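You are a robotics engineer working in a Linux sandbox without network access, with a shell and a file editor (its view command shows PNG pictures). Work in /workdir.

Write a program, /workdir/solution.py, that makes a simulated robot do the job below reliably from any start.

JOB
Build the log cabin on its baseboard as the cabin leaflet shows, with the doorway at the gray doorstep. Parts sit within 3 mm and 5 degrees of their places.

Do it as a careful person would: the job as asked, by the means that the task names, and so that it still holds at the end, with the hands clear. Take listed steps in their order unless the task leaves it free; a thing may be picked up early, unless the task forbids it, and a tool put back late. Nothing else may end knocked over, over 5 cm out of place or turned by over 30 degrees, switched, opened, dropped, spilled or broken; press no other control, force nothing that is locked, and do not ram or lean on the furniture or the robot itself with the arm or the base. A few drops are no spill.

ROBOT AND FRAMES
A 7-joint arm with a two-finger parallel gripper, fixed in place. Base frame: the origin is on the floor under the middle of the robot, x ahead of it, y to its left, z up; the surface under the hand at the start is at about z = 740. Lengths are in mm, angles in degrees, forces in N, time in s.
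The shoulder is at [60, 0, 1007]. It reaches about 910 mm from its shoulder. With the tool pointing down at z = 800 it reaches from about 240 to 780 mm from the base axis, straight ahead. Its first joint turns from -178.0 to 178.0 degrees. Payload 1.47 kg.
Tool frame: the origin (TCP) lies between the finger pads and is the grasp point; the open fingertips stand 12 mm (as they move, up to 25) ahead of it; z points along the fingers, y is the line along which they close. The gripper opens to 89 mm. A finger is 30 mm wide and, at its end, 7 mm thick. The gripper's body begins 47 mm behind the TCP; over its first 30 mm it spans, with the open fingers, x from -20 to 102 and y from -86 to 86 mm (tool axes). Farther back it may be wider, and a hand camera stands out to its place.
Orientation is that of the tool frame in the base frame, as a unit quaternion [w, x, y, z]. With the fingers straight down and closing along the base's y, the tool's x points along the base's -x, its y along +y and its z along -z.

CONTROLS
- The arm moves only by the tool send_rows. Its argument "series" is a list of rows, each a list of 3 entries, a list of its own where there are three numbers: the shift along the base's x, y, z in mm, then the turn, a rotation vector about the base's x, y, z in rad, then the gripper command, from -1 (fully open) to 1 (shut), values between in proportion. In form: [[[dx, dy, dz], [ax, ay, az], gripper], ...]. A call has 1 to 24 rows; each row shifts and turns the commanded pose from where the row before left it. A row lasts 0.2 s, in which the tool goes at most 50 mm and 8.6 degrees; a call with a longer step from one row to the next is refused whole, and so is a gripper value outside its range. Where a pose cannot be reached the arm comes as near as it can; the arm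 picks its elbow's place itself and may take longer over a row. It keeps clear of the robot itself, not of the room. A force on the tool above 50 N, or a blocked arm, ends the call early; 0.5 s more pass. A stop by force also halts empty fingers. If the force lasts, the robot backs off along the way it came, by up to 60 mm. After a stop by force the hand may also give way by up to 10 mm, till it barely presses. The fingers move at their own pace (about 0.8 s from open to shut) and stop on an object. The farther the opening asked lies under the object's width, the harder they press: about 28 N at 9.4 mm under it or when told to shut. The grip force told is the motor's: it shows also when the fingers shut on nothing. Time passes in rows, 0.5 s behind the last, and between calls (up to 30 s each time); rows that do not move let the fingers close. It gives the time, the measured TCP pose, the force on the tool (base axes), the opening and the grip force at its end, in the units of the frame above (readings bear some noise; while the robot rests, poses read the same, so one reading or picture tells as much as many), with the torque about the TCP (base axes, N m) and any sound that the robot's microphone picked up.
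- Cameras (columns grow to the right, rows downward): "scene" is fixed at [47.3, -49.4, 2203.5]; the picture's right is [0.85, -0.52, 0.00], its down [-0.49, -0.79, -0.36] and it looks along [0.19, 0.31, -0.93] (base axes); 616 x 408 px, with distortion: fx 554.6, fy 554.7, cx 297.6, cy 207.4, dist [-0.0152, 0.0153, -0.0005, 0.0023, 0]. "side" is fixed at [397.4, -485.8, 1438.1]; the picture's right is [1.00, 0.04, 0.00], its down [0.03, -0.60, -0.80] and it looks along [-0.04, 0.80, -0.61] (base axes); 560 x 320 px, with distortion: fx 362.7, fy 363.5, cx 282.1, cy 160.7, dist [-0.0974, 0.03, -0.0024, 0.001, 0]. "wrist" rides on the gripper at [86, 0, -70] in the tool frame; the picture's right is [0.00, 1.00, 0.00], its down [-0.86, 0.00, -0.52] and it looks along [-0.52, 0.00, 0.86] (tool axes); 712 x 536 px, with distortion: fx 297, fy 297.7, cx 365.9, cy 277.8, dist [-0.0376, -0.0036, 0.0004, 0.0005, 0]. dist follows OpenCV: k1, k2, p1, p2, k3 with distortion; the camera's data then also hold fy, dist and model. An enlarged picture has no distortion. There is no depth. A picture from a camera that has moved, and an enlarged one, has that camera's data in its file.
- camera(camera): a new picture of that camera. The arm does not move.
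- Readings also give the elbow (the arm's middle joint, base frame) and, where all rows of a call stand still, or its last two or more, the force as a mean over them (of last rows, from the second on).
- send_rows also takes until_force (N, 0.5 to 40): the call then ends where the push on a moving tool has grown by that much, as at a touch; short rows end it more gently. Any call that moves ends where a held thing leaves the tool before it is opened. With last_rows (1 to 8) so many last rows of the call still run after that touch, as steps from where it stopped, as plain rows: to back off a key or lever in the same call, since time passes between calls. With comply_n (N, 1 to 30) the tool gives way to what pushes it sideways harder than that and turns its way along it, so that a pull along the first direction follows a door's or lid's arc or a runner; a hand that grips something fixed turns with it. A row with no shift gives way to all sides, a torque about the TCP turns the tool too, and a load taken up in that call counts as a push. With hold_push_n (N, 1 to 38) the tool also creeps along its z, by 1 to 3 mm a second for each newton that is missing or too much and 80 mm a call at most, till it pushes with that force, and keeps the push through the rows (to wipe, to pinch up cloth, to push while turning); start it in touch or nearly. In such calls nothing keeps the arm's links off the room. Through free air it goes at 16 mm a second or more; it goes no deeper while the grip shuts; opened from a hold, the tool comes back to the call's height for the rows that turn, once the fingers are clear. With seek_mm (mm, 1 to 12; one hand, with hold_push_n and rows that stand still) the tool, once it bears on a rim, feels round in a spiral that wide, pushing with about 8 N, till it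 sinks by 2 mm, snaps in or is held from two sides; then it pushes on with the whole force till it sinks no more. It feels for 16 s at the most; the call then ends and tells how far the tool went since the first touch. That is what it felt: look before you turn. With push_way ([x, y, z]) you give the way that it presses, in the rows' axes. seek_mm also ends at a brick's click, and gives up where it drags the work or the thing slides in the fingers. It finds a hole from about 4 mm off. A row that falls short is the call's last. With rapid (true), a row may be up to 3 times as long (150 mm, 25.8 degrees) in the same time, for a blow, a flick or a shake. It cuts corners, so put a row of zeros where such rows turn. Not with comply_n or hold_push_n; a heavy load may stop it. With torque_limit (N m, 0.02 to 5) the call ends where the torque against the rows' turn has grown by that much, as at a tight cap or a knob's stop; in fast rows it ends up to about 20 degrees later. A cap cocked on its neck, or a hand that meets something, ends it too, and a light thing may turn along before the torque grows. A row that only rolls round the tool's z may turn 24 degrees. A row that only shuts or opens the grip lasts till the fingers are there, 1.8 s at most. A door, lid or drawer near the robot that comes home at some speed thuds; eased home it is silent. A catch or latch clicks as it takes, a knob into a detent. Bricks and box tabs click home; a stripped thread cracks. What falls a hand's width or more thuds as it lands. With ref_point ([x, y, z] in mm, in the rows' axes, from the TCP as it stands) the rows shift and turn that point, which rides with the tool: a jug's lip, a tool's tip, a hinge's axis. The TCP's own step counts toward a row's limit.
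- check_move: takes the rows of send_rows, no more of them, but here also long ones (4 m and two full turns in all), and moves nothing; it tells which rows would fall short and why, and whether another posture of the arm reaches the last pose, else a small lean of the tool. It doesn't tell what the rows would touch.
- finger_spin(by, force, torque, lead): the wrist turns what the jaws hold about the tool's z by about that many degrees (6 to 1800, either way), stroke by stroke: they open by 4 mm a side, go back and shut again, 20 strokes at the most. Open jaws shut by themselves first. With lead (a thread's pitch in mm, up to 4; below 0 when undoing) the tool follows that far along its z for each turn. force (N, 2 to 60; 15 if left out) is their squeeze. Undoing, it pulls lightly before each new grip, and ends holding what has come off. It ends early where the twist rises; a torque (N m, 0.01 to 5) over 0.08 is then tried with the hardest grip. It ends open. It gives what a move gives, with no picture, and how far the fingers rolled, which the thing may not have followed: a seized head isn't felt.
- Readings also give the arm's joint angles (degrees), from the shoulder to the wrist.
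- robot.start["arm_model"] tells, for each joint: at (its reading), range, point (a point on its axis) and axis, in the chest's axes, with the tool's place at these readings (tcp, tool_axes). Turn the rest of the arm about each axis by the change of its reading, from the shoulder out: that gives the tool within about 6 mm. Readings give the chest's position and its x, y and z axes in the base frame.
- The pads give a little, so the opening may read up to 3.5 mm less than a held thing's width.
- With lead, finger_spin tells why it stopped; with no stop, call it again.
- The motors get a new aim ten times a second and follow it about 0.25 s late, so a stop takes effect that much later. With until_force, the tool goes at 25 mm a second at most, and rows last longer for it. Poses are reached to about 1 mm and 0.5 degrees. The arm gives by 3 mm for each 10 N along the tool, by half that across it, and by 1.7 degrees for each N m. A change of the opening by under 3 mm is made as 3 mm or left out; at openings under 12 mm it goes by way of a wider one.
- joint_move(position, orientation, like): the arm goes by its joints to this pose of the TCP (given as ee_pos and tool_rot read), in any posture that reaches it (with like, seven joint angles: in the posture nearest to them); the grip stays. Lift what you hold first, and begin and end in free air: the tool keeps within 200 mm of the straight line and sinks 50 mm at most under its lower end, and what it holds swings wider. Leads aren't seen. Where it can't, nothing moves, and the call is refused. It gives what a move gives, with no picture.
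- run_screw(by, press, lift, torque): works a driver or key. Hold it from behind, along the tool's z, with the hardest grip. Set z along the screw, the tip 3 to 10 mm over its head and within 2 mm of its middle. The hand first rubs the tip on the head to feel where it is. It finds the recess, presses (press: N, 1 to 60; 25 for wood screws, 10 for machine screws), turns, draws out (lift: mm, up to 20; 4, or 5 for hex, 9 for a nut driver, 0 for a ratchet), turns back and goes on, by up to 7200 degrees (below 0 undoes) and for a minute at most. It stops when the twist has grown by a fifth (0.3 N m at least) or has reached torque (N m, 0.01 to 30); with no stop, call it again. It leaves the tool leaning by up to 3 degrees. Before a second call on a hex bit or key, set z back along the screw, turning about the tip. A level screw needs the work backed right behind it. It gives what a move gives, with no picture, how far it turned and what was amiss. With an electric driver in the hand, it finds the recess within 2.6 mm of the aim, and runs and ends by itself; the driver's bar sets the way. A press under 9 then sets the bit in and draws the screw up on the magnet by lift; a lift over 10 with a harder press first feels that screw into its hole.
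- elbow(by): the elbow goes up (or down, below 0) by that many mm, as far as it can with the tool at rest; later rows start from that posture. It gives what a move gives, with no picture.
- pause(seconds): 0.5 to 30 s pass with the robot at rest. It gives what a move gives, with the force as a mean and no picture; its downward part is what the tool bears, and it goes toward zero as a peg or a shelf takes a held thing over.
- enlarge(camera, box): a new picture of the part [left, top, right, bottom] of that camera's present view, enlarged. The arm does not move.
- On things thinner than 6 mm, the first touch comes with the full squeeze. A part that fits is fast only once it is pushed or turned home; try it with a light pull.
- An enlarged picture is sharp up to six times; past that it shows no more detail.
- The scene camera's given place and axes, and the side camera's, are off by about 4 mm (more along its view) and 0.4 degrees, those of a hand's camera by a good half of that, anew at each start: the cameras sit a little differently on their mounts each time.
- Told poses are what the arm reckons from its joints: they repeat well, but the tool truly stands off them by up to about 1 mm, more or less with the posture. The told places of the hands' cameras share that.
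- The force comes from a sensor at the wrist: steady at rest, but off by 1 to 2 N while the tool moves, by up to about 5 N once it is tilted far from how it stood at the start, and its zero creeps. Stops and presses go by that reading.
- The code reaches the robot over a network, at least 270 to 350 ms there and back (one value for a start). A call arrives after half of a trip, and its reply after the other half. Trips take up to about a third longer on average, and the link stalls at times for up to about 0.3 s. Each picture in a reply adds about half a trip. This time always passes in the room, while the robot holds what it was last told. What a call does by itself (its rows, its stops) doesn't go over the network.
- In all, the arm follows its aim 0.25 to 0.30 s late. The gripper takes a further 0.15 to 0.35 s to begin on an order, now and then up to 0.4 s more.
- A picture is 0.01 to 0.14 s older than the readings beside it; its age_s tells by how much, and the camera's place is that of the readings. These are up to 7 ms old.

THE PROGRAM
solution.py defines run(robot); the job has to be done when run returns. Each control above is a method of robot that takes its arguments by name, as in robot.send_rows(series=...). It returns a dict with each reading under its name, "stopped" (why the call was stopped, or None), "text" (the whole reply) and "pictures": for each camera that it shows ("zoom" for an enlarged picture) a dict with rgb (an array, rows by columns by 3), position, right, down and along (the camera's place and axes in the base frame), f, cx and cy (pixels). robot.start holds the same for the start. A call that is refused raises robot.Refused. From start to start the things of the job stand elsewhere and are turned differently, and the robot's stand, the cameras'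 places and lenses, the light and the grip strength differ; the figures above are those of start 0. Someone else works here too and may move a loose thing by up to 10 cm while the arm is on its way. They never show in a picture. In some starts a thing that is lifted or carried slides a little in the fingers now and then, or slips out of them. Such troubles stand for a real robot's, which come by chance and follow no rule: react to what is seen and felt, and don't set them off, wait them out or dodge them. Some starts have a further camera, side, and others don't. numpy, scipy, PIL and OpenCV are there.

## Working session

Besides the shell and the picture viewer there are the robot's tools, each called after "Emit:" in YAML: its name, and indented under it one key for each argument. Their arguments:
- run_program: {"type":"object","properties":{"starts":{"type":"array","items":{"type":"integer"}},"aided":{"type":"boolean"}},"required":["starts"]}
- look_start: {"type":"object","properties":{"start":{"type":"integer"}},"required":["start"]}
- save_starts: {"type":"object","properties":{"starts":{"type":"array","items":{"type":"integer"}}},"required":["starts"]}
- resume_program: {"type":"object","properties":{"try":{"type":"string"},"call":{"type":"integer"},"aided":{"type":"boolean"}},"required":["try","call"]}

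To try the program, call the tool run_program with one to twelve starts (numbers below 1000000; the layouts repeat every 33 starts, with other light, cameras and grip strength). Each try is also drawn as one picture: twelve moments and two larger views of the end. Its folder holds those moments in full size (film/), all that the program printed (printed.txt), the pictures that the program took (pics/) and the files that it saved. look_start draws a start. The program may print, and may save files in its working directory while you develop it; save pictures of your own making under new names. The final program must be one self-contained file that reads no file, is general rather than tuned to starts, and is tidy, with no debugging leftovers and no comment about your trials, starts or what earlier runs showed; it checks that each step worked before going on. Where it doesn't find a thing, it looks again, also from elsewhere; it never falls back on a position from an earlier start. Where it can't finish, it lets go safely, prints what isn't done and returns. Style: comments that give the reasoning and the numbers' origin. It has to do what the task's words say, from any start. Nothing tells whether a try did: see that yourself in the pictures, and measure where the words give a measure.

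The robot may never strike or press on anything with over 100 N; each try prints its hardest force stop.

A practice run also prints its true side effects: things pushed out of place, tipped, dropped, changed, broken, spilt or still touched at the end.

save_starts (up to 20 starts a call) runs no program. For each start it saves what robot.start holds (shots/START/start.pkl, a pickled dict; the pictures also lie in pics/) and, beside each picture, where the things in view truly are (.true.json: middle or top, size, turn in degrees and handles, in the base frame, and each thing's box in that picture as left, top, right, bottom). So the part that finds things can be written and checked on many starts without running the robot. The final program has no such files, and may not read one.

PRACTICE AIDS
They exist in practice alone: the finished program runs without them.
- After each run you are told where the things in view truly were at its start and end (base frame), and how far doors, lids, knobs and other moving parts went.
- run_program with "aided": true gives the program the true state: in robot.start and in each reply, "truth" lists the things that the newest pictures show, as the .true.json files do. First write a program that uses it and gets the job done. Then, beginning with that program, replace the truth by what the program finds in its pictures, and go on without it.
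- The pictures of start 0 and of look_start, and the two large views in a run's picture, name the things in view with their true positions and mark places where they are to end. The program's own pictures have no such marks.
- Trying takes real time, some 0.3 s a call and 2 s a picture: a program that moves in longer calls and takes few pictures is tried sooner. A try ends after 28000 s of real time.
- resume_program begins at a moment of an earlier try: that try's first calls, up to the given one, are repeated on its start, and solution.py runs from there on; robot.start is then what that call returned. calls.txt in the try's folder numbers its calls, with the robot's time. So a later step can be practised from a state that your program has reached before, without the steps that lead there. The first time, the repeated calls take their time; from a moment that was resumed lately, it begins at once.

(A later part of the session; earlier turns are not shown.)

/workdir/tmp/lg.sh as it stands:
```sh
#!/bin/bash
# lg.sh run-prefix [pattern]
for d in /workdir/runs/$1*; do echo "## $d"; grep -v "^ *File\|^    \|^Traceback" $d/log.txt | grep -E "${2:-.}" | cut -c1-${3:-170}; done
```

```bash
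cd /workdir && cat dev/35_world.py
```

```text
# ---------------------------------------------------------------- the table and what lies on it

TABLE = np.array([1280.0, 596.0])  # its sides, measured in the pictures
TABLE_Z = 740.0                    # as the task tells it; a touch makes it exact later
LEAFLET_LEAN = 30.0                # the leaflets lean back by 33 degrees or more
WOOD = ("log", "gable")
CELL = 4.0                         # of the lattice in which fallen parts are sought
SLIDING = [4, 4, 0.01, 0.01, 0.01, 3]      # the slack of a thing that only slides on the ground


def disc(cells):
    return cv2.getStructuringElement(cv2.MORPH_ELLIPSE, (int(cells) | 1,) * 2)


def blobs(mask, least):
    """The connected parts of a mask that have at least so many cells, largest first."""
    count, labels, stats, _ = cv2.connectedComponentsWithStats(mask.astype(np.uint8))
    order = sorted(range(1, count), key=lambda k: -stats[k, cv2.CC_STAT_AREA])
    return [labels == k for k in order if stats[k, cv2.CC_STAT_AREA] >= least]


class Grid:
    """A level raster of points around the origin of T, on which pictures are laid flat."""

    def __init__(self, T, half_x, half_y, cell):
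        x, y = np.meshgrid(np.arange(-half_x, half_x, cell), np.arange(-half_y, half_y, cell))
        self.T, self.cell = T, cell
        self.points = carry(T, np.stack([x, y, 0 * x], -1))

    def share(self, views, paints, hiding=(), spread=0.2):
        """How much each cell looks like one of the paints: a mean of the views, NaN if unseen."""
        total, count = np.zeros((2,) + self.points.shape[:2])
        for view in views:
            pixels = view.project(self.points)[0]
            seen = view.sees(self.points) & (view.sample(pixels, view.covered(hiding)) == 0)
            rgb = view.sample(pixels)[seen]
            tints = tint(rgb) - view.cast
            total[seen] += np.max([likeness(paint, tints, spread) for paint in paints], axis=0)
            count[seen] += 1
        return total / np.where(count > 0, count, np.nan)

    def footprint(self, bodies, spare=0.0):
        mask = np.zeros(self.points.shape[:2], np.uint8)
        back = inv(self.T)
        for body in bodies:
            cells = (carry(back, body.points) - carry(back, self.points[0, 0]))[:, :2] / self.cell
            cv2.fillConvexPoly(mask, cv2.convexHull(cells.round().astype(np.int32)), 1)
        return cv2.dilate(mask, disc(2 * spare / self.cell)) > 0

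    def rectangles(self, inside, around, sides, yaws):
        """Scores and frames, best first, of rectangles with much of one map in and one round them."""
        inner = (sides / self.cell).round().astype(int)
        outer, size = inner + 8, inside.shape[::-1]
        best, best_yaw = np.zeros((2,) + inside.shape)
        for yaw in yaws:
            M = cv2.getRotationMatrix2D(np.array(size) / 2, yaw, 1)
            sums = [cv2.boxFilter(cv2.warpAffine(image, M, size), -1, tuple(window),
                                  normalize=False, borderType=cv2.BORDER_CONSTANT)
                    for image, window in ((inside, inner), (around, outer), (around, inner))]
            score = sums[0] / inner.prod() + (sums[1] - sums[2]) / (outer.prod() - inner.prod())
            score = cv2.warpAffine(score, M, size, flags=cv2.WARP_INVERSE_MAP)
            best, best_yaw = np.maximum(best, score), np.where(score > best, yaw, best_yaw)
        while True:
            cell = np.unravel_index(best.argmax(), best.shape)
            yield best[cell], shift(*self.points[cell]) @ turn(z=heading(self.T[:3, 0]) + best_yaw[cell])
            best[np.linalg.norm(self.points - self.points[cell], axis=2) < min(sides) - 10] = 0


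def find_table(views):
    """The table's frame (x to the right, y away from the robot), or None."""
    grid = Grid(shift(z=TABLE_Z), 1400, 1400, 6.0)
    blue = (grid.share(views, ["table"], spread=0.14) > 0.8).astype(np.uint8)
    patches = blobs(cv2.morphologyEx(blue, cv2.MORPH_OPEN, disc(5)), 250)
    if not patches:
        return None
    cells = grid.points[np.any(patches, axis=0)]
    # The leaflets hide much of the back. The front edge is where most blue cells line up foremost.
    yaws = bearing(cells.mean(0)) + np.arange(-60, 60, 0.25)
    depths = np.array([cells @ level(yaw) for yaw in yaws])
    depths -= np.percentile(depths, 0.1, axis=1, keepdims=True)
    T = turn(z=yaws[np.clip(15 - depths, 0, 10).sum(1).argmax()] - 90)
    low, high = np.percentile(carry(inv(T), cells), [0.1, 99.9], axis=0)
    if (high - low)[0] < 0.7 * TABLE[0] or (high - low)[1] > 1.2 * TABLE[1]:
        return None
    return T @ shift((low[0] + high[0]) / 2, low[1] - 3 + TABLE[1] / 2, TABLE_Z)


def base_guesses(views, table):
    """The two poses of the baseboard that fit the best green rectangle."""
    grid = Grid(table @ shift(z=BASE_H), *TABLE / 2, 3.0)
    green = np.nan_to_num(grid.share(views, ["base"]))
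    slab = SHAPES["base"].corners[0]
    T = next(grid.rectangles(green, -green, np.ptp(slab, axis=0)[:2], np.arange(0.0, 180.0, 2.0)))[1]
    return [T @ turn(z=yaw) @ shift(y=-slab[:, 1].mean()) for yaw in (0, 180)]


def find_base(views, table):
    tries = [Body("base", T) for T in base_guesses(views, table)]
    for body in tries:
        fit([body], views, [6, 6, 4, 0.1, 0.1, 3], reach=(8, 4, 2))
    best = max(tries, key=lambda body: body.match)
    return best if best.match > 0.4 else None


def lying_poses(kind):
    """The ways in which a part can rest, with x along it, on ground at z = 0."""
    if kind == "slat":
        return [shift(z=SLAT_H / 2), shift(z=SLAT_H / 2 + RAIL_H)]
    if kind == "gable":
        # It stands, lies flat, or leans on something.
        return [shift(z=LOG_H / 2)] + [shift(y=-side * 4, z=z) @ turn(x=-side * tilt) for side in
                                       (-1, 1) for z, tilt in ((GABLE_W / 2, 90), (18, 60))]
    poses = [shift(z=LOG_H / 2), shift(z=LOG_W / 2) @ turn(x=90)]
    return poses + [turn(z=180) @ T for T in poses] if kind == "door" else poses


def best_bars(share, cell, kinds):
    """For each kind, the score, cell and angle of the bar that fits best into a map."""
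    size = int(np.hypot(*share.shape)) + 2
    found = {kind: (-1.0,) for kind in kinds}
    for angle in np.arange(0.0, 180.0, 3.0):
        M = cv2.getRotationMatrix2D((share.shape[1] / 2, share.shape[0] / 2), angle, 1)
        M[:, 2] += (size - np.array(share.shape[::-1])) / 2
        turned = cv2.warpAffine(share.astype(np.float32), M, (size, size))

        def mean(length, width, along=0.0, across=0.0):
            window = int(length / cell) | 1, int(width / cell) | 1
            blurred = cv2.blur(turned, window, borderType=cv2.BORDER_CONSTANT)
            return np.roll(blurred, (round(across / cell), round(along / cell)), (0, 1))

        for kind in kinds:
            length, width = (SHAPES[kind].high - SHAPES[kind].low)[:2]
            # The bar is full, also near both its ends, and the paint stops at its ends and sides.
            inside = np.minimum(*(mean(14, width - 4, s * (length / 2 - 9)) for s in (-1, 1)))
            beyond = np.maximum(*(mean(6, width - 4, s * (length / 2 + 8)) for s in (-1, 1)))
            beside = sum(mean(length, 4, 0, s * (width / 2 + 7)) for s in (-1, 1))
            score = 0.6 * mean(length - 4, width - 2) + 0.4 * inside - 0.35 * beyond - 0.15 * beside
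            spot = np.unravel_index(score.argmax(), score.shape)
            if score[spot] > found[kind][0]:
                found[kind] = score[spot], cv2.invertAffineTransform(M) @ [*spot[::-1], 1], angle
    return found


def likeliest_pose(cells, votes, shape):
    """The pose in which a part covers the most votes, or None: the best of many tries breed."""
    seeds = np.flatnonzero(votes >= 2)
    if len(seeds) < 20:
        return None
    random = np.random.default_rng(0)
    inner = random.uniform(shape.low, shape.high, (400, 3))
    inner = inner[Body("", np.eye(4), shape).distance(inner) < -1][:120]
    weights = votes.flat[seeds] ** 3
    turns = Rotation.from_quat(random.normal(size=(20000, 4)))
    places = (cells.reshape(-1, 3)[random.choice(seeds, len(turns), p=weights / weights.sum())]
              - turns.apply(random.choice(inner, len(turns))))
    for spread in 8 * 0.85 ** np.arange(14):
        points = places[:, None] + inner @ turns.as_matrix().transpose(0, 2, 1)
        index = np.moveaxis((points - cells[0, 0, 0]) / CELL, -1, 0)
        order = np.argsort(-map_coordinates(votes, index, order=1, cval=-3).mean(1))
        best = frame(turns[order[0]].as_matrix(), places[order[0]])
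        parents = order[:200].repeat(20)
        noise = random.normal(0, spread, (len(parents), 6)) * [2, 0.6, 0.6, 3, 0.8, 0.8]
        places = places[parents] + turns[parents].apply(noise[:, :3])
        turns = turns[parents] * Rotation.from_rotvec(noise[:, 3:], degrees=True)
    return best


class World:
    """What is known of the things on the table."""

    def __init__(self, views, table, base):
        self.table, self.base = table.copy(), base
        self.table[2, 3] = base.T[2, 3] - BASE_H
        self.placed, self.loose = [], []       # the placed parts are in the order of SEATS
        self.misses = []                       # tool poses at which a grip has failed
        self.grid = Grid(self.table @ shift(z=4), *TABLE / 2 - 12, 3.0)
        self.boards = self._find_boards(views, self.grid)
        self.lumps = self._find_lumps(views, self.grid)

    def _find_boards(self, views, grid):
        """A board is a pale rectangle of known size with the table's blue round it."""
        pale = np.nan_to_num(grid.share(views, ("board", "slat") + WOOD, spread=0.15))
        blue = np.nan_to_num(grid.share(views, ["table"]))
        boards = []
        for score, T in grid.rectangles(pale - blue, blue, np.ptp(SHAPES["board"].points, axis=0)[:2],
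                                        np.arange(-20.0, 20.1, 2.0)):
            if score < 0.8:
                return boards
            boards.append(Body("board", shift(z=-4) @ T))
            fit(boards[-1:], views, SLIDING, [self.base], reach=(8, 4, 2))

    def _find_lumps(self, views, grid):
        """Whatever else hides the table: the leaflets and the cloth. They get a leaflet's slope."""
        other = (grid.share(views, ["table"], spread=0.14) < 0.15) & (grid.share(views, WOOD) < 0.4)
        other = (other & ~grid.footprint(self.boards + [self.base], 12)).astype(np.uint8)
        # Shadows are thin and go; the brown prints on a leaflet are holes and get filled.
        other = cv2.morphologyEx(other, cv2.MORPH_OPEN, disc(3))
        for patch in blobs(other, 3000 / grid.cell ** 2):
            outlines = cv2.findContours(patch.astype(np.uint8), cv2.RETR_EXTERNAL,
                                        cv2.CHAIN_APPROX_SIMPLE)[0]
            cv2.drawContours(other, outlines, -1, 1, cv2.FILLED)
        other = cv2.morphologyEx(other, cv2.MORPH_CLOSE, disc(5))
        other = cv2.dilate(cv2.morphologyEx(other, cv2.MORPH_OPEN, disc(7)), disc(3))
        lumps = []
        for patch in blobs(other, 3000 / grid.cell ** 2):
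            cells = carry(inv(self.table), grid.points[patch])[:, :2].astype(np.float32)
            rim = cv2.approxPolyDP(cv2.convexHull(cells), 4.0, True)[:, 0]
            if len(rim) > 2:
                corners = [(x, y + z * math.tan(math.radians(LEAFLET_LEAN)), z)
                           for x, y in rim for z in (0, 300)]
                lumps.append(Body("lump", self.table, Shape([("table", corners)])))
        return lumps

    @property
    def cabin(self):
        return [self.base] + self.placed

    @property
    def things(self):
        return self.boards + self.cabin + self.loose

    @property
    def wanted(self):
        return collections.Counter(seat.kind for seat in SEATS[len(self.placed):])

    @property
    def missing(self):
        return self.wanted - collections.Counter(body.kind for body in self.loose)

    @property
    def surplus(self):
        return collections.Counter(body.kind for body in self.loose) - self.wanted

    def on_base(self, body):
        slab = self.base.shape.corners[0]
        local = carry(inv(self.base.T), body.middle)[:2]
        return ((local > slab.min(0)[:2]) & (local < slab.max(0)[:2])).all()

    def raised(self, body):
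        """Does the part lie on others? A board's edge or a rail lifts it by 9 mm at most."""
        under = body.middle[2] - abs(body.resting[:3, 2]) @ body.size / 2
        return under > self.ground(body.middle[None])[0] + 11

    def on_table(self, point):
        return (abs(carry(inv(self.table), point)[:2]) < TABLE / 2 - 40).all()

    def ground(self, points):
        """The height of the table, a board or the baseboard under each point."""
        heights = np.full(len(points), self.table[2, 3])
        for body in self.boards + [self.base]:
            slab = body.shape.corners[0]
            local = carry(inv(body.T), points)[:, :2]
            over = ((local > slab.min(0)[:2]) & (local < slab.max(0)[:2])).all(1)
            heights[over] = body.T[2, 3] + slab[:, 2].max()
        return heights

    def clearance(self, points, skip=(), enough=15.0):
        """The least distance of the points from the table and all that is on it, up to `enough`."""
        low, high = points.min(0), points.max(0)
        least = min(enough, low[2] - self.table[2, 3])
        for body in self.things + self.lumps:
            corners = body.points
            near = ((points > corners.min(0) - least) & (points < corners.max(0) + least)).all(1) \
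                if (low < corners.max(0) + least).all() and (high > corners.min(0) - least).all() else []
            if body not in skip and np.any(near):
                least = min(least, body.distance(points[near]).min())
            if least < 0:
                break
        return least

    def has_room(self, points, gap, but):
        """Are the points that far from all but the ground and that one part?"""
        return all(body.distance(points).min() > gap for body in self.cabin + self.loose + self.lumps
                   if body is not but and body.distance(points[:1])[0] < 250)

    def discover(self, views, middle=None):
        """Adds the unknown parts that the views show, on the whole table or around a point."""
        # The pictures agree best at the height of the parts' tops.
        grid = Grid(self.table @ shift(z=16), *TABLE / 2 + 30, 2.0) if middle is None else \
            Grid(shift(*middle[:2], self.table[2, 3] + 16), 220, 220, 2.0)
        # Paint that runs out of the pictures could be taken for a shorter part.
        seen = np.any([view.sees(grid.points) for view in views], axis=0).astype(np.uint8)
        rim = cv2.erode(seen, disc(5), borderValue=0) == 0
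        new = []
        for paints in (("slat",), WOOD):
            kinds = [kind for kind in self.wanted if SHAPES[kind].paints[0] in paints]
            share = np.nan_to_num(grid.share(views, paints, self.placed + self.loose))
            share[grid.footprint(self.loose + self.placed, 3) | self._off_limits(grid)] = 0
            done = np.zeros(share.shape, bool)
            while kinds:
                patches = blobs((share > 0.45) & ~done, 450 / grid.cell ** 2)
                if not patches:
                    break
                whole = not rim[patches[0]].any()
                body = whole and self._explain(views, grid, share, patches[0], kinds)
                if body and self.admit(body):
                    new.append(body)
                    share[grid.footprint([body], 4)] = 0
                else:
                    done |= patches[0]
        return [body for body in new if body in self.loose]

    def admit(self, body):
        """Adds the part, unless it lies inside one that shows more of its outline."""
        inside = [other for other in self.loose + self.placed if other.near(body, 0)
                  and min(other.distance(carry(body.T, body.shape.at[::4])).min(),
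                          body.distance(carry(other.T, other.shape.at[::4])).min()) < -3]
        if any(other in self.placed or other.match * other.size[0] > body.match * body.size[0]
               for other in inside):
            return False
        self.loose = [other for other in self.loose if other not in inside] + [body]
        return True

    def _off_limits(self, grid):
        """Cells with prints or sills, which have the parts' colours."""
        flat = grid.points.copy()
        flat[..., 2] = self.table[2, 3] + 20
        local = carry(inv(self.base.T), flat)
        sills = (abs(local[..., 0]) < 100) & (abs(abs(local[..., 1]) - BAY_Y) < 12)
        away = (abs(carry(inv(self.table), flat)[..., :2]) > TABLE / 2 + [-18, 60]).any(-1)
        return np.any([sills, away] + [lump.distance(flat) < 0 for lump in self.lumps], axis=0)

    def _explain(self, views, grid, share, patch, kinds):
        """The part that best explains a patch of paint, or None."""
        rows, columns = np.nonzero(patch)
        top, left = max(rows.min() - 10, 0), max(columns.min() - 10, 0)
        near = share * (cv2.dilate(patch.astype(np.uint8), disc(12 / grid.cell)) > 0)
        bars = best_bars(near[top:rows.max() + 10, left:columns.max() + 10], grid.cell, kinds)
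        good = max(0.25, max(bar[0] for bar in bars.values()) - 0.15)
        tries = []
        for kind, (score, cell, angle) in bars.items():
            if score < good:
                continue
            middle = grid.points[0, 0] + grid.T[:3, :2] @ (grid.cell * (cell + [left, top]))
            bar = shift(*middle[:2]) @ turn(z=heading(grid.T[:3, 0]) + angle)
            half = SHAPES[kind].high[0] - 5
            ends = self.ground(carry(bar, [[-half, 0, 0], [0, 0, 0], [half, 0, 0]]))
            if ends[1] < ends.max():                           # it leans over a board's edge
                bar = bar @ shift(z=ends[::2].mean()) @ turn(
                    y=math.degrees((ends[0] - ends[2]) / (2 * half)))
            else:
                bar = bar @ shift(z=ends[1])
            close = [view for view in views if view.sees(bar[:3, 3], 20)]
            for pose in lying_poses(kind):
                body = Body(kind, bar @ pose)
                self.refit(body, close, reach=(8, 4, 2))
                tries.append((body.match + 0.3 * score, body))
        best = max(tries, key=lambda item: item[0], default=(0, None))[1]
        return best if best and best.match > 0.4 else None

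    def refit(self, body, views, reach=(4, 2, 1.5)):
        """Fits a part's pose. One that lies almost flat on the ground is then put exactly so."""
        roll = {"gable": 15, "slat": 3}.get(body.kind, 0.3)   # a log's roll hardly shows
        fit([body], views, [5, 5, 5, roll, 6, 6], self.cabin + self.loose, reach)
        lying = body.T @ body.resting
        flat = shift(*lying[:3, 3]) @ turn(z=heading(lying[:3, 0])) @ inv(body.resting)
        points = carry(flat, body.shape.points)
        under = self.ground(body.middle[None])[0]
        if lying[2, 2] < 0.99 or abs(lying[2, 0]) > 0.06 or self.ground(points).max() > under:
            return
        for height in (under, under + RAIL_H) if body.kind == "slat" else (under,):
            if abs(points[:, 2].min() - height) < 4:
                body.T = shift(z=height - points[:, 2].min()) @ flat
                fit([body], views, SLIDING, self.cabin + self.loose, reach[-2:], shift(*body.middle))

    def revise(self, views, middle):
        """Checks the parts that the views show in full, and adds new ones around a point."""
        for board in self.boards:
            fit([board], views, [3, 3, 0.01, 0.01, 0.01, 0.5], self.cabin + self.loose, (8, 4, 1.5))
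        for body in list(self.loose):
            showing = [view for view in views if view.sees(body.points).all()]
            if len(showing) > 1:
                self.refit(body, showing)
                if body.match < 0.4:
                    self.loose.remove(body)
        return self.discover(views, middle)

    def start_afresh(self, views):
        """Finds the cabin, the boards and the loose parts anew, in pictures of the whole table."""
        here = [body.T for body in self.cabin]
        tries = []
        for T in [self.base.T] + base_guesses(views, self.table):
            for body, start in zip(self.cabin, here):
                body.T = T @ inv(here[0]) @ start
            fit(self.cabin, views, SLIDING, reach=(8, 4, 2))
            tries.append((self.base.match, [body.T for body in self.cabin]))
        # The old place wins a tie, as a roof may hide the doorstep that tells front from back.
        best = max(tries, key=lambda item: item[0] + 0.1 * (item is tries[0]))
        for body, T in zip(self.cabin, best[1]):
            body.T = T
        self.boards = max(self._find_boards(views, self.grid), self.boards, key=len)
        self.loose = []
        self.discover(views)

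    def search(self, views, kind):
        """Adds a part that lies in any pose, as one that has fallen on the cabin or on others."""
        T = likeliest_pose(*self._votes(views, SHAPES[kind].paints[0]), SHAPES[kind])
        if T is None:
            return
        T = self.table @ T
        close = [view for view in views if view.sees(T[:3, 3], 20)]
        # The votes tell neither a log's roll nor at which end a doorway log's notch is.
        across = unit(np.cross(UP, T[:3, 0]))
        level_roll = frame(np.c_[T[:3, 0], across, np.cross(T[:3, 0], across)], T[:3, 3])
        tries = [Body(kind, T)] if kind in ("gable", "slat") else [
            Body(kind, level_roll @ turn(z=flip) @ turn(x=roll)) for roll in (0, 90, 45, -45)
            for flip in ((0, 180) if kind == "door" else (0,))]
        for body in tries:
            fit_along(body, close, [5, 5, 5, 0.3, 5, 5], self.cabin + self.loose, None)
            self.refit(body, close)
        best = max(tries, key=lambda body: body.match)
        if best.match > 0.35:
            self.admit(best)

    def _votes(self, views, paint):
        """Cells over the table, in its frame, and how much the pictures speak for a part in each.

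        A picture votes for a cell where it shows the paint and no known thing explains that, and
        against it where it shows something else and no known thing may be hiding the cell.
        """
        cells = np.stack(np.meshgrid(np.arange(-TABLE[0] / 2, TABLE[0] / 2, CELL),
                                     np.arange(-TABLE[1] / 2 - 40, TABLE[1] / 4, CELL),
                                     np.arange(-CELL / 2, 170, CELL), indexing="ij"), -1)
        points = carry(self.table, cells.reshape(-1, 3))
        votes = np.zeros(len(points))
        known = self.cabin + self.loose
        for view in views:
            rgb = cv2.GaussianBlur(view.rgb, (0, 0), 1.0)
            like = likeness(paint, tint(rgb) - view.cast) > 0.35
            unsure = like | (rgb.max(2) < 40) | (view.covered(known, 1.5, WOOD + ("slat",)) > 0)
            fresh = like & (view.covered(known, 2.5, WOOD if paint in WOOD else (paint,)) == 0)
            seen = view.sees(points)
            column, row = view.project(points[seen])[0].round().astype(int).T
            votes[seen] += np.where(fresh, 1.0, np.where(unsure, 0.0, -1.5))[row, column]
        hopeful = np.flatnonzero(votes > -1)
        for body in self.things + self.lumps:
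            votes[hopeful[body.distance(points[hopeful]) < -1]] = -3
        votes[points[:, 2] < self.table[2, 3]] = -3
        return cells, votes.clip(-3).reshape(cells.shape[:3])
```

```bash
cd /workdir && cat dev/30_vision.py dev/zz_debug.py dev/dbg.py tmp/m.py tmp/p.py
```

```text
# ---------------------------------------------------------------- pictures

# The hand's camera in the tool frame, as the robot's data give it.
EYE = frame(np.c_[[0, 1, 0], unit([-0.856, 0, -0.517]), unit([-0.517, 0, 0.856])],
            [85.8, 0.0, -70.7])
# Paints as ranges of (ln R/G, ln B/G), which shading hardly changes: from the
# lit to the shaded look, read off pictures that were balanced on the baseboard.
PAINTS = {
    "log": ((0.40, -0.45), (0.70, -0.65)),
    "gable": ((0.26, -0.72), (0.56, -0.88)),
    "slat": ((-0.30, -0.18), (-0.90, -0.62)),
    "base": ((-0.26, -0.57), (-0.36, -0.85)),
    "step": ((-0.03, -0.03), (0.0, 0.0)),
    "board": ((0.06, -0.20), (0.13, -0.36)),
    "table": ((-0.20, 0.14), (-0.45, 0.32)),
}
TABLE_TINT = np.array([-0.25, 0.18])


def tint(rgb):
    """The 4 grey levels that are added keep the grain of dark pixels small."""
    logs = np.log(np.maximum(rgb, 0) + 4.0)
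    return logs[..., [0, 2]] - logs[..., 1:2]


def likeness(paint, tints, spread=0.2):
    a, b = np.array(PAINTS[paint], np.float32)
    along = np.clip((tints - a) @ (b - a) / ((b - a) @ (b - a)), 0, 1)
    return np.exp(-((tints - a - along[..., None] * (b - a)) ** 2).sum(-1) / spread ** 2)


def colour_cast(views):
    """The table is the bluest thing in the room, which tells how a camera shifts all tints."""
    rgb = np.vstack([view.rgb[::3, ::3].reshape(-1, 3) for view in views])
    tints = tint(rgb[(rgb.max(1) > 60) & (rgb.max(1) < 250)])
    blue = tints[:, 1] - tints[:, 0]
    return np.median(tints[blue > np.percentile(blue, 99) - 0.15], axis=0) - TABLE_TINT


def tip_ahead(opening):
    """The fingertips' lead over the TCP: on 55 mm links they swing from 12 (open) to 25 mm."""
    return math.sqrt(55.0 ** 2 - (opening / 2 - 9.0) ** 2) - 30.0


class View:
    """A picture without distortion, and the camera that took it."""

    def __init__(self, picture, opening=None, mount=np.eye(4), cast=np.zeros(2)):
        self.f, self.centre = picture["f"], np.array([picture["cx"], picture["cy"]])
        rgb = np.asarray(picture["rgb"], np.float32)
        self.known = np.ones(rgb.shape[:2], np.float32)
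        if picture.get("dist") is not None:
            told = np.array([[self.f, 0, self.centre[0]], [0, picture["fy"], self.centre[1]],
                             [0, 0, 1]])
            ideal = told.copy()
            ideal[1, 1] = self.f
            rgb, self.known = (cv2.undistort(image, told, np.array(picture["dist"], float),
                                             None, ideal) for image in (rgb, self.known))
        self.rgb = cv2.GaussianBlur(rgb, (0, 0), 0.7)
        axes = Rotation.from_matrix(np.c_[picture["right"], picture["down"], picture["along"]])
        self.told = frame(axes.as_matrix(), picture["position"])
        self.T = self.told @ mount
        self.cast = cast
        self.opening = opening     # None for a fixed camera

    @property
    def eye(self):
        return self.T[:3, 3]

    @property
    def tool(self):
        return self.told @ inv(EYE)

    def project(self, points):
        local = carry(inv(self.T), points)
        depth = local[..., 2].clip(1.0)
        return self.centre + self.f * local[..., :2] / depth[..., None], depth

    def sees(self, points, margin=4):
        """Which points lie in the picture and aren't behind the fingers."""
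        pixels, depth = self.project(points)
        size = np.array(self.rgb.shape[1::-1])
        seen = (depth > 20) & ((pixels > margin) & (pixels < size - 1 - margin)).all(-1)
        if self.opening is not None:
            eye, local = carry(inv(self.tool), self.eye), carry(inv(self.tool), points)
            reach = np.minimum(1, (tip_ahead(self.opening) + 3 - eye[2])
                               / (local[..., 2] - eye[2]).clip(1e-3))
            seen &= eye[0] + reach * (local[..., 0] - eye[0]) > 20
        return seen

    def covered(self, bodies, spare=1.5, paints=tuple(PAINTS)):
        """A mask of the pixels that the bodies' pieces in those paints take up, with mm to spare."""
        mask = np.zeros(self.known.shape, np.uint8)
        for body in bodies:
            for paint, corners in zip(body.shape.paints, body.shape.corners):
                pixels, depth = self.project(carry(body.T, corners))
                if paint in paints and depth.min() > 20:
                    outline = cv2.convexHull(pixels.round().astype(np.int32))
                    cv2.fillConvexPoly(mask, outline, 1)
                    cv2.polylines(mask, [outline], True, 1, 1 + int(2 * spare * self.f / depth.min()))
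        return mask

    def sample(self, pixels, image=None):
        return cv2.remap(self.rgb if image is None else image, pixels.astype(np.float32), None,
                         cv2.INTER_LINEAR, borderMode=cv2.BORDER_REPLICATE)


class Edges:
    """A body's visible edge points in a view, each with the picture's edges across it."""

    def __init__(self, body, view, others, reach):
        shape, R = body.shape, body.T[:3, :3]
        at, a, b = carry(body.T, shape.at), shape.side_a @ R.T, shape.side_b @ R.T
        sight = unit(at - view.eye)
        swap = ((a - b) * sight).sum(1) > 0
        a, b = np.where(swap[:, None], b, a), np.where(swap[:, None], a, b)
        face_a, face_b = -(a * sight).sum(1), -(b * sight).sum(1)
        outline = (face_a > 0) & (face_b <= 0)
        # The light comes from above: a crease shows where its faces rise differently.
        crease = (face_b > 0.15) & ((a * b).sum(1) < 0.75) & (abs(a[:, 2] - b[:, 2]) > 0.4)
        keep = np.flatnonzero((outline | crease) & view.sees(at))
        for other in others:
            keep = keep[other.hits(view.eye, at[keep]) < 0]
        self.view, self.at, self.span = view, at[keep], shape.span[keep]
        self.count = len(keep)
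        if not self.count:
            return
        a, b, sight, outline, face_a = a[keep], b[keep], sight[keep], outline[keep], face_a[keep]
        tangent = shape.tangent[keep] @ R.T
        self.span = self.span * np.linalg.norm(np.cross(tangent, sight), axis=1)
        # `across` is square to the edge and to the sight line, and leads away from face a.
        self.across = unit(np.cross(tangent, sight))
        over_a = np.cross(tangent, a)
        over_a *= -np.sign((over_a * b).sum(1, keepdims=True))
        self.across *= -np.sign((self.across * over_a).sum(1, keepdims=True) + 1e-9)
        paints = np.array(shape.paints)[shape.piece[keep]]
        alike = ~outline
        for other in others:
            behind = other.hits(view.eye, self.at + self.across + 300 * sight)
            alike |= (behind >= 0) & (np.array(other.shape.paints)[behind] == paints)
        brighter = np.where(outline, 0, np.sign(a[:, 2] - b[:, 2]))
        shaded = outline & (a[:, 2] < 0.1) & (face_a > 0.12)
        self._search(reach, paints, alike, brighter, shaded)
        self.sure = ~alike
        # The foot of a steep face runs into its own shadow, so it is a poor measure.
        self.worth = self.span * np.where(shaded, 1.0 if body.aloft else 0.15, 1.0)

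    def _search(self, reach, paints, alike, brighter, shaded):
        view = self.view
        pixels, depth = view.project(self.at)
        self.grain = depth / view.f                              # mm for a pixel
        pitch = max(np.median(self.grain), 0.2)
        way = view.project(self.at + pitch * self.across)[0] - pixels
        n = int(reach / pitch) + 6
        steps = np.arange(-n, n + 1)
        line = pixels[:, None] + steps[None, :, None] * way[:, None]
        aside = way[:, None, ::-1] * [1.5, -1.5]
        rgb = sum(view.sample(line + k * aside) for k in (-1, 0, 1)) / 3
        rise = np.linalg.norm(rgb[:, 2:] - rgb[:, :-2], axis=2)
        before, peak, after = rise[:, 2:-4], rise[:, 3:-3], rise[:, 4:-2]
        self.offsets = pitch * (steps[4:-4] + np.clip(
            0.5 * (after - before) / np.maximum(2 * peak - before - after, 1e-3), -0.5, 0.5))
        inner = (rgb[:, 1:-7] + rgb[:, 2:-6]) / 2
        outer = (rgb[:, 6:-2] + rgb[:, 7:-1]) / 2
        contrast = np.linalg.norm(np.log((inner + 15) / (outer + 15)), axis=2)
        step_down = (inner - outer).sum(2) > 0
        dark = np.clip((48 - inner.max(2)) / 22, 0, 1)
        like_in, like_out = np.zeros((2,) + peak.shape)
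        for paint in set(paints):
            rows = paints == paint
            like_in[rows] = likeness(paint, tint(inner[rows]) - view.cast)
            like_out[rows] = likeness(paint, tint(outer[rows]) - view.cast)
        # An outline has the part's paint inside and another outside. A steep
        # face may be nearly black, and is darker than the ground behind it.
        trust = np.where(shaded[:, None], np.maximum(like_in, dark) * np.where(step_down, 0.2, 1),
                         np.maximum(like_in, 0.25 * dark)) * (1 - 0.9 * like_out)
        order = np.where(brighter[:, None] == 0, 0.3, 0.6 * (step_down == (brighter[:, None] > 0)))
        trust = np.where(alike[:, None], order * np.maximum(like_in, like_out), trust)
        self.weights = (trust * contrast ** 2 / (contrast ** 2 + 0.25 ** 2)
                        * ((peak > before) & (peak >= after) & (peak > 3)))

    def pull(self, moved, width):
        """Mean offset and weight of the picture's edges near points that have `moved` across."""
        width = np.maximum(width, 0.7 * self.grain)[:, None]
        gaps = self.offsets - moved[:, None]
        near = self.weights * np.exp(-0.5 * (gaps / width) ** 2)
        total = near.sum(1)
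        return (near * gaps).sum(1) / (total + 1e-9), total / (total + 0.15)


def fit(bodies, views, slack, others=(), reach=(6, 3, 1.5), about=None, mount_slack=None):
    """Moves the bodies as one until their edges lie on the pictures' edges.

    slack: how far (mm and degrees, in the frame `about`) they are expected to be off.
    With mount_slack the camera's seat on the hand is fitted too, and returned.
    Sets each body's match.
    """
    about = bodies[0].T.copy() if about is None else about
    starts, seats = [b.T for b in bodies], [v.T for v in views]
    everything = list(bodies) + [b for b in others if b not in bodies
                                 and any(b.near(own, 40) for own in bodies)]
    stiffness = np.r_[slack, np.full(6, 1e-6) if mount_slack is None else mount_slack] ** -2.0
    change = np.zeros(12)
    for limit in reach:
        seen = [(b, Edges(b, v, everything, limit)) for b in bodies for v in views]
        seen = [(b, e) for b, e in seen if e.count]
        here = about @ untwist(change[:6])
        slopes = [np.c_[_slopes(e, here), -_slopes(e, e.view.T)] for _, e in seen]
        step = np.zeros(12)
        for width in limit * np.array([0.6, 0.45, 0.35, 0.25, 0.18, 0.18]):
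            normal, side = np.diag(stiffness), -stiffness * (change + step)
            for (_, e), slope in zip(seen, slopes):
                gap, weight = e.pull(slope @ step, width)
                # Neighbouring points err alike: 8 mm of edge count as one measurement.
                weight = weight * e.worth / 8 / (0.15 ** 2 + (0.4 * e.grain) ** 2)
                normal, side = normal + (slope.T * weight) @ slope, side + slope.T @ (weight * gap)
            step += np.linalg.solve(normal, side)
        change += step
        for body, start in zip(bodies, starts):
            body.T = about @ untwist(change[:6]) @ inv(about) @ start
        for view, seat in zip(views, seats):
            view.T = seat @ untwist(change[6:])
    for body in bodies:
        found, total = 0.0, 15.0   # a scrap of outline proves little
        for (owner, e), slope in zip(seen, slopes):
            if owner is body:
                found += (e.pull(slope @ step, 0.4)[1] * e.span)[e.sure].sum()
                total += e.span[e.sure].sum()
        body.match = found / total
    return untwist(change[6:])


def fit_along(body, views, slack, others, about):
    """Fits a part that may have slid far along itself, which its long edges wouldn't show."""
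    start, tries = body.T, []
    for slide in (0, -7, 7, -14, 14, -21, 21, -28, 28):
        body.T = start @ shift(x=slide)
        fit([body], views, slack, others, (5, 2.5, 1.2), about)
        tries.append((body.match - 0.001 * abs(slide), body.T))
    body.match, body.T = max(tries, key=lambda pair: pair[0])


def _slopes(edges, T):
    """How far each point moves across its edge for 1 mm or 1 degree of a twist in frame T."""
    moment = np.radians(np.cross(edges.at - T[:3, 3], edges.across))
    return np.c_[edges.across @ T[:3, :3], moment @ T[:3, :3]]




# ======================= DEV ONLY
import pickle, time, traceback
np.set_printoptions(precision=1,suppress=True,linewidth=200)
LOG=open('log.txt','w')
def say(*a):
    print(*a,file=LOG,flush=True)
def desc(b):
    T=b.T; return '%s %s yaw %.1f pitch %.1f roll %.1f m %.2f'%(b.kind,b.middle.round(1),heading(T[:3,0]),math.degrees(math.asin(np.clip(T[2,0],-1,1))),math.degrees(math.atan2(T[2,1],T[2,2])),b.match)
def overlay(view,bodies,others=(),s=1.0,gam=0.7):
    im=cv2.resize((255*(view.rgb.clip(0,255)/255)**gam).astype('u1'),None,fx=s,fy=s,interpolation=cv2.INTER_CUBIC)
    for b in bodies:
        e=Edges(b,view,list(bodies)+list(others),1.5)
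        if not e.count: continue
        g,w=e.pull(np.zeros(e.count),0.4)
        for u,ww,su in zip(view.project(e.at)[0],w,e.sure):
            c=((0,255,0) if su else (0,255,255)) if ww>.4 else ((255,0,0) if su else (255,0,255))
            cv2.circle(im,tuple(int(x) for x in ((u+.5)*s-.5)*16),16,c,-1,cv2.LINE_AA,4)
    return im
class Counting:
    def __init__(s,r): s.r=r; s.n=0; s.start=r.start; s.Refused=r.Refused; s.last=r.start; s.pics={}
    def __getattr__(s,k):
        f=getattr(s.r,k)
        def g(**kw):
            s.n+=1; out=f(**kw); s.last=out
            if out.get('stopped') and 'as much as was asked' not in out['stopped']: say('   !',s.n,k,out['stopped'],out.get('contact_force'))
            if k=='send_rows' and VERBOSE: say(s.n,out['text'][:VERBOSE])
            if 'sound' in out and out['sound']: say('   sound',s.n,out['sound'])
            return out
        return g
def wrap_method(cls,name,after):
    f=getattr(cls,name)
    def g(self,*a,**k):
        r=f(self,*a,**k); after(self,r,*a,**k); return r
    setattr(cls,name,g)
def state(self):
    w=self.world; pk=lambda L:[(b.kind,b.T,b.shape.points if b.kind=='lump' else None) for b in L]
    return dict(n=self.robot.n,mount=self.mount,cast=self.cast,bias=self.arm.bias,aim=self.arm.aim,asked=self.arm.asked,table=w.table,base=w.base.T,
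        placed=pk(w.placed),loose=pk(w.loose),boards=pk(w.boards),lumps=pk(w.lumps),lens=(self.lens.f,self.lens.centre))
def world_of(S):
    w=World.__new__(World); w.table=S['table']; w.base=Body('base',S['base']); w.misses=[]; w.grid=Grid(w.table @ shift(z=4), *TABLE / 2 - 12, 3.0)
    for k in ('placed','loose','boards','lumps'): setattr(w,k,[Body(a,T,None if P is None else Shape([('table',P)])) for a,T,P in S[k]])
    return w
def revive(robot,S):
    global RESUMED; RESUMED=1
    self=Builder.__new__(Builder); robot.n=S['n']; self.robot=robot
    a=self.arm=Arm.__new__(Arm); a.robot=robot; a.readings=robot.start; a.bias=S['bias']; a.aim=S['aim'] if np.linalg.norm((a.pose-S['aim'])[:3,3])<3 else a.pose; a.asked=S['asked']
    self.lens=View.__new__(View); self.lens.f,self.lens.centre=S['lens']
    self.mount,self.cast,self.world,self.held,self.hold=S['mount'],S['cast'],world_of(S),None,None
    self.surveys=1
    return self
VERBOSE=0; RESUME=None; TEST=None
def a_shot(self,v,*a): v.n=self.robot.n; self.views=getattr(self,'views',[])[-3:]+[v]
wrap_method(Scout,'shot',a_shot)
def a_map(self,r):
    w=self.world; say(self.robot.n,'map',desc(w.base),'mount',twist(self.mount).round(2).tolist(),'tz %.1f'%w.table[2,3],'boards',len(w.boards),'lumps',len(w.lumps),{k:sum(b.kind==k for b in w.loose) for k in TWINS})
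wrap_method(Scout,'map_table',a_map)
wrap_method(Scout,'examine',lambda s,r,b:say(s.robot.n,' examine',desc(r)))
wrap_method(Handler,'pick',lambda s,r,g:say(s.robot.n,' pick',desc(g.body),'hold',twist(g.hold@turn(x=180))[:3],'lean %.0f'%angle_between(g.T[:3,2],-UP),'open %.1f -> %.1f'%(g.opening,s.arm.opening)))
wrap_method(Handler,'put',lambda s,r,p:say(s.robot.n,' put',desc(s.world.loose[-1])))
wrap_method(Handler,'shove',lambda s,r,a,b:say(s.robot.n,' shove',a[:3,3],b[:3,3]))
_stock=Scout.take_stock
def take_stock(self):
    pickle.dump(state(self),open('k%04d.pkl'%self.robot.n,'wb')); say(self.robot.n,' stock: missing',dict(self.world.missing),'surplus',dict(self.world.surplus))
    _stock(self); w=self.world
    say(self.robot.n,' stock done: missing',dict(w.missing),'surplus',dict(w.surplus),[desc(b) for b in w.loose if w.on_base(b) or w.raised(b)])
Scout.take_stock=take_stock
_send=Arm.send
def send(self,poses,**k):
    j0=self.readings['joint angles']; s0=self.stance
    r=_send(self,poses,**k)
    if r and 'short' in r: say('   short: from',s0,j0,'\n   to',stance(poses[-1]),'strain %.2f'%max(map(strain,poses)),'\n   at',self.stance,self.readings['joint angles'],self.readings['contact_force'])
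    if r and 'left the tool' in r: say('   SLIP at',self.pose[:3,3],'t %.1f'%self.readings['clock'],'since grip %.1f'%(self.readings['clock']-getattr(self,'tgrip',0)),'opening',self.opening)
    if k.get('until_force')==4 and getattr(self,'target',None) is not None:
        say('   h %.1f'%(self.pose-self.target)[2,3],bool(r)); self.target=None
    return r
Arm.send=send
def a_grip(s,r,o):
    if o==0: s.tgrip=s.readings['clock']
wrap_method(Arm,'grip',a_grip)
_line_up=Builder.line_up
def line_up(self,*a):
    h,b,n=self.hold,self.world.base.T,getattr(self,'views',[None])[-1]
    try:
        self.arm.target=_line_up(self,*a); return self.arm.target
    finally:
        if self.held and self.views[-1] is not n:
            say(self.robot.n,' line_up dhold',twist(shift(z=-15)@self.hold@inv(h)@shift(z=15)).round(2).tolist(),'m %.2f'%self.held.match,'dbase',twist(inv(b)@self.world.base.T)[[0,1,5]].round(2).tolist(),'m %.2f'%self.world.base.match)
            v=self.views[-1]; self.held.T=v.tool@self.hold
            cv2.imwrite('o%04d.jpg'%v.n,overlay(v,self.world.cabin+[self.held])[...,::-1])
Builder.line_up=line_up
def a_mis(s,r,b,seat):
    d=twist(inv(s.world.base.T@seat.T)@min((b.T@t for t in TWINS[b.kind]),key=lambda T:np.linalg.norm(T-s.world.base.T@seat.T)))
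    say(s.robot.n,'==',seat.name,'off %.2f'%share_of_tolerance(r),d,'m %.2f'%b.match,'t %.0f'%s.arm.readings['clock'])
    for v in s.views[-2:]: cv2.imwrite('o%04d.jpg'%v.n,overlay(v,[b],s.world.cabin)[...,::-1])
wrap_method(Builder,'misfit',a_mis)
_advance=Builder.advance
def advance(self):
    pickle.dump(state(self),open('s%04d.pkl'%self.robot.n,'wb')); say(self.robot.n,'fetch',SEATS[self.step].name)
    return _advance(self)
Builder.advance=advance
_print=print
def print(*a,**k):
    if not k: _print('TROUBLE',*a,file=LOG,flush=True)
    _print(*a,**k)
_run=run
def run(robot):
    try:
        if RESUME:
            import base64; b=revive(Counting(robot),pickle.loads(base64.b64decode(RESUME)))
            if TEST: TEST(b)
            else: b.build()
        elif TEST:
            b=Builder(Counting(robot)); b.map_table(); pickle.dump(state(b),open('s%04d.pkl'%b.robot.n,'wb')); TEST(b)
        else: _run(Counting(robot))
        say('END')
    except Exception: say(traceback.format_exc()); print(traceback.format_exc()[-200:])
import glob, json, os, pickle, time
from PIL import Image
np.set_printoptions(precision=2,suppress=True,linewidth=200)
def loadpic(f):
    p=json.load(open(f.replace('.png','.json')))
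    p['rgb']=np.array(Image.open(f).convert('RGB')); return p
def overlay(view,bodies,others=(),s=1.5,gam=0.7):
    im=cv2.resize((255*(view.rgb.clip(0,255)/255)**gam).astype('u1'),None,fx=s,fy=s,interpolation=cv2.INTER_CUBIC)
    for b in bodies:
        e=Edges(b,view,list(bodies)+list(others),1.5)
        if not e.count: continue
        g,w=e.pull(np.zeros(e.count),0.4)
        for u,ww,su in zip(view.project(e.at)[0],w,e.sure):
            c=((0,255,0) if su else (0,255,255)) if ww>.4 else ((255,0,0) if su else (255,0,255))
            cv2.circle(im,tuple(int(x) for x in ((u+.5)*s-.5)*16),16,c,-1,cv2.LINE_AA,4)
    return im
def sheet(ims,out,cols,labels=None):
    w=max(i.shape[1] for i in ims);h=max(i.shape[0] for i in ims); rows=(len(ims)+cols-1)//cols
    M=np.zeros((h*rows,w*cols,3),'u1')
    for k,i in enumerate(ims):
        M[(k//cols)*h:(k//cols)*h+i.shape[0],(k%cols)*w:(k%cols)*w+i.shape[1]]=i
        if labels: cv2.putText(M,str(labels[k]),((k%cols)*w+3,(k//cols)*h+14),0,.5,(255,255,0))
    Image.fromarray(M).save(out)
def desc(b):
    T=b.T; return '%s %s yaw %.1f pitch %.1f roll %.1f m %.2f'%(b.kind,b.middle.round(1),heading(T[:3,0]),math.degrees(math.asin(T[2,0])),math.degrees(math.atan2(T[2,1],T[2,2])),b.match)
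def world_of(S):
    if isinstance(S,str): S=pickle.load(open(S,'rb'))
    w=World.__new__(World); w.table=S['table']; w.base=Body('base',S['base']); w.misses=[]; w.grid=Grid(w.table @ shift(z=4), *TABLE / 2 - 12, 3.0)
    for k in ('placed','loose','boards','lumps'): setattr(w,k,[Body(a,T,None if P is None else Shape([('table',P)])) for a,T,P in S[k]])
    return w
def picfile(run,n):
    calls=[int(l.split()[0]) for l in open('/workdir/runs/%s/calls.txt'%run) if l.strip().endswith('enlarge')]
    fs=sorted(glob.glob('/workdir/runs/%s/pics/*_zoom.png'%run),key=lambda f:int(os.path.basename(f).split('_')[0]))
    return fs[calls[-len(fs):].index(n)] if len(fs)<=len(calls) else fs[calls.index(n)]
import sys,cv2,numpy as np
from PIL import Image
# m.py cols scale files...
cols=int(sys.argv[1]); sc=float(sys.argv[2]); fs=sys.argv[3:]
ims=[cv2.resize(np.array(Image.open(f).convert('RGB')),None,fx=sc,fy=sc,interpolation=cv2.INTER_AREA if sc<1 else cv2.INTER_CUBIC) for f in fs]
w=max(i.shape[1] for i in ims);h=max(i.shape[0] for i in ims); rows=(len(ims)+cols-1)//cols
M=np.zeros((h*rows,w*cols,3),'u1')
for k,i in enumerate(ims):
    M[(k//cols)*h:(k//cols)*h+i.shape[0],(k%cols)*w:(k%cols)*w+i.shape[1]]=i
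    cv2.putText(M,fs[k].split('/')[-1],((k%cols)*w+3,(k//cols)*h+14),0,.5,(255,255,0))
Image.fromarray(M).save('/workdir/tmp/a.png')
# p.py run cols scale call-numbers -> tmp/a.png
import sys,subprocess
exec(open('/workdir/dev/load.py').read())
subprocess.run(['python3','/workdir/tmp/m.py',sys.argv[2],sys.argv[3]]+[picfile(sys.argv[1],int(n)) for n in sys.argv[4:]])
```

```bash
cd /workdir && tmp/lg.sh 027_start25 "." 190 | tail -n 150 | head -n 70; ls runs/027_start25 | head -30; ls runs/027_start25/film
```

```text
733  pick gable [181.6 419.8 758.2] yaw 46.2 pitch 0.0 roll -64.3 m 0.71 hold [ 0.  15.9 21.2] lean 26 open 63.2 -> 51.9
740  put gable [176.  420.4 756.4] yaw 46.4 pitch 0.1 roll -89.9 m 0.71
748  shove [220.8 376.9 777.3] [201.3 395.6 769.3]
748 fetch right gable of course 7
758  examine gable [178.7 417.7 758.3] yaw 46.4 pitch 0.1 roll -64.4 m 0.74
767  pick gable [179.4 417.9 758.3] yaw 46.1 pitch 0.1 roll -64.4 m 0.72 hold [ 0.  15.9 21.2] lean 26 open 63.2 -> 51.9
774  put gable [176.  420.  757.4] yaw 46.4 pitch -0.2 roll -89.8 m 0.72
782  shove [220.7 377.1 777.3] [201.2 395.8 769.3]
782 fetch right gable of course 7
790  examine gable [177.1 418.1 758.2] yaw 46.2 pitch 0.2 roll -64.8 m 0.75
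799  pick gable [177.9 418.6 758.2] yaw 45.9 pitch 0.2 roll -64.8 m 0.71 hold [ 0.  15.9 21.2] lean 25 open 63.2 -> 51.9
806  put gable [175.  420.6 756.6] yaw 46.2 pitch 0.2 roll -89.8 m 0.71
814  shove [219.4 377.8 777.2] [199.9 396.5 769.2]
814 fetch right gable of course 7
820  examine gable [176.3 419.6 758.4] yaw 46.0 pitch 0.0 roll -63.9 m 0.74
829  pick gable [176.7 419.9 758.4] yaw 45.8 pitch 0.0 roll -63.9 m 0.71 hold [ 0.  15.9 21.2] lean 26 open 63.2 -> 51.9
836  put gable [174.2 420.8 756.2] yaw 45.9 pitch -0.1 roll -90.2 m 0.71
844  shove [218.3 378.7 777.2] [198.9 397.5 769.2]
844 fetch right gable of course 7
853  examine gable [174.8 420.7 758.9] yaw 45.9 pitch 0.0 roll -63.0 m 0.74
862  pick gable [175.6 421.1 758.9] yaw 45.6 pitch 0.0 roll -63.0 m 0.70 hold [ 0.  15.9 21.2] lean 27 open 63.2 -> 51.9
869  put gable [173.1 422.4 756.6] yaw 45.4 pitch -0.1 roll -89.6 m 0.70
877  shove [217.3 379.3 777.2] [197.9 398.1 769.2]
877 fetch right gable of course 7
884  examine gable [173.2 421.4 758.6] yaw 45.6 pitch 0.2 roll -62.9 m 0.73
893  pick gable [174.  422.  758.6] yaw 45.4 pitch 0.2 roll -62.9 m 0.70 hold [ 0.  15.9 21.2] lean 27 open 63.2 -> 51.9
900  put gable [170.9 423.9 756.7] yaw 45.6 pitch 0.1 roll -90.1 m 0.70
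908  shove [215.5 380.1 777.2] [196.2 399.  769.2]
908 fetch right gable of course 7
917  examine gable [171.8 421.3 758.5] yaw 45.4 pitch 0.0 roll -64.3 m 0.75
927  pick gable [172.9 421.4 758.5] yaw 45.2 pitch 0.0 roll -64.3 m 0.71 hold [ 0.  15.9 21.2] lean 26 open 63.2 -> 51.9
934  put gable [170.9 423.9 756.6] yaw 45.5 pitch -0.1 roll -89.9 m 0.71
942  shove [214.2 380.8 777.2] [195.  399.8 769.2]
942 fetch right gable of course 7
951  examine gable [171.8 423.7 758.1] yaw 45.3 pitch 0.1 roll -63.6 m 0.74
960  pick gable [172.4 423.9 758.1] yaw 45.0 pitch 0.1 roll -63.6 m 0.69 hold [ 0.  15.9 21.2] lean 26 open 63.2 -> 51.9
967  put gable [169.6 424.6 756.4] yaw 45.0 pitch -0.0 roll -89.8 m 0.69
975  shove [212.9 381.9 777.1] [193.8 400.9 769.1]
975 fetch right gable of course 7
984  examine gable [170.7 424.3 758.7] yaw 45.1 pitch 0.0 roll -64.3 m 0.75
993  pick gable [171.7 424.5 758.7] yaw 44.9 pitch 0.0 roll -64.3 m 0.72 hold [ 0.  15.9 21.2] lean 26 open 63.2 -> 51.9
1000  put gable [168.  425.7 757. ] yaw 45.1 pitch 0.0 roll -90.0 m 0.72
1008  shove [211.7 382.1 777.1] [192.6 401.2 769.1]
1008 fetch right gable of course 7
1017  examine gable [169.4 423.5 758.4] yaw 45.0 pitch 0.0 roll -64.1 m 0.74
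1026  pick gable [170.3 423.6 758.4] yaw 44.7 pitch 0.0 roll -64.1 m 0.70 hold [ 0.  15.9 21.2] lean 26 open 63.2 -> 51.9
1033  put gable [167.8 425.9 757.1] yaw 44.9 pitch 0.2 roll -90.2 m 0.70
1041  shove [211.3 382.4 777.1] [192.2 401.5 769.1]
1041 fetch right gable of course 7
1050  examine gable [169.9 424.7 758.5] yaw 44.9 pitch 0.0 roll -64.0 m 0.74
1059  pick gable [170.6 425.1 758.5] yaw 44.7 pitch 0.0 roll -64.0 m 0.71 hold [ 0.  15.9 21.2] lean 26 open 63.2 -> 51.9
1066  put gable [168.1 426.5 756.7] yaw 44.7 pitch 0.1 roll -90.1 m 0.71
1074  shove [210.9 382.7 777.1] [191.9 401.8 769.1]
1074 fetch right gable of course 7
1083  examine gable [168.6 425.2 758.1] yaw 44.8 pitch 0.1 roll -64.8 m 0.75
1092  pick gable [169.6 425.5 758.1] yaw 44.5 pitch 0.1 roll -64.8 m 0.71 hold [ 0.  15.9 21.2] lean 25 open 63.2 -> 51.9
1099  put gable [166.2 427.6 756.8] yaw 44.9 pitch -0.3 roll -90.1 m 0.71
1107  shove [209.8 383.5 777.1] [190.8 402.7 769.1]
1107 fetch right gable of course 7
1116  examine gable [167.4 425.6 758.4] yaw 44.7 pitch 0.1 roll -63.9 m 0.73
1125  pick gable [168.1 425.9 758.4] yaw 44.4 pitch 0.1 roll -63.9 m 0.71 hold [ 0.  15.9 21.2] lean 26 open 63.2 -> 51.9
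1132  put gable [165.1 428.1 756.2] yaw 44.5 pitch 0.1 roll -90.3 m 0.71
1140  shove [208.7 383.9 777. ] [189.7 403.1 769. ]
1140 fetch right gable of course 7
1149  examine gable [166.8 425.5 758.4] yaw 44.6 pitch -0.0 roll -64.2 m 0.74
1158  pick gable [167.5 426.1 758.4] yaw 44.3 pitch -0.0 roll -64.2 m 0.72 hold [ 0.  15.9 21.2] lean 26 open 63.2 -> 51.9
1165  put gable [165.1 427.9 757.2] yaw 44.6 pitch -0.1 roll -89.8 m 0.72
1173  shove [208.5 384.2 777. ] [189.5 403.4 769. ]
1173 fetch right gable of course 7
1181  examine gable [165.8 427.  758.4] yaw 44.4 pitch 0.0 roll -63.9 m 0.74
calls.txt
film
film.png
k0410.pkl
log.txt
o0088.jpg
o0097.jpg
o0100.jpg
o0121.jpg
o0129.jpg
o0133.jpg
o0153.jpg
o0159.jpg
o0167.jpg
o0170.jpg
o0194.jpg
o0202.jpg
o0205.jpg
o0223.jpg
o0231.jpg
o0234.jpg
o0253.jpg
o0261.jpg
o0264.jpg
o0283.jpg
o0291.jpg
o0294.jpg
o0316.jpg
o0324.jpg
o0327.jpg
00_0s.png
01_73s.png
02_161s.png
03_254s.png
04_492s.png
05_750s.png
06_1030s.png
07_1406s.png
08_1921s.png
09_2242s.png
10_2618s.png
11_2956s.png
```

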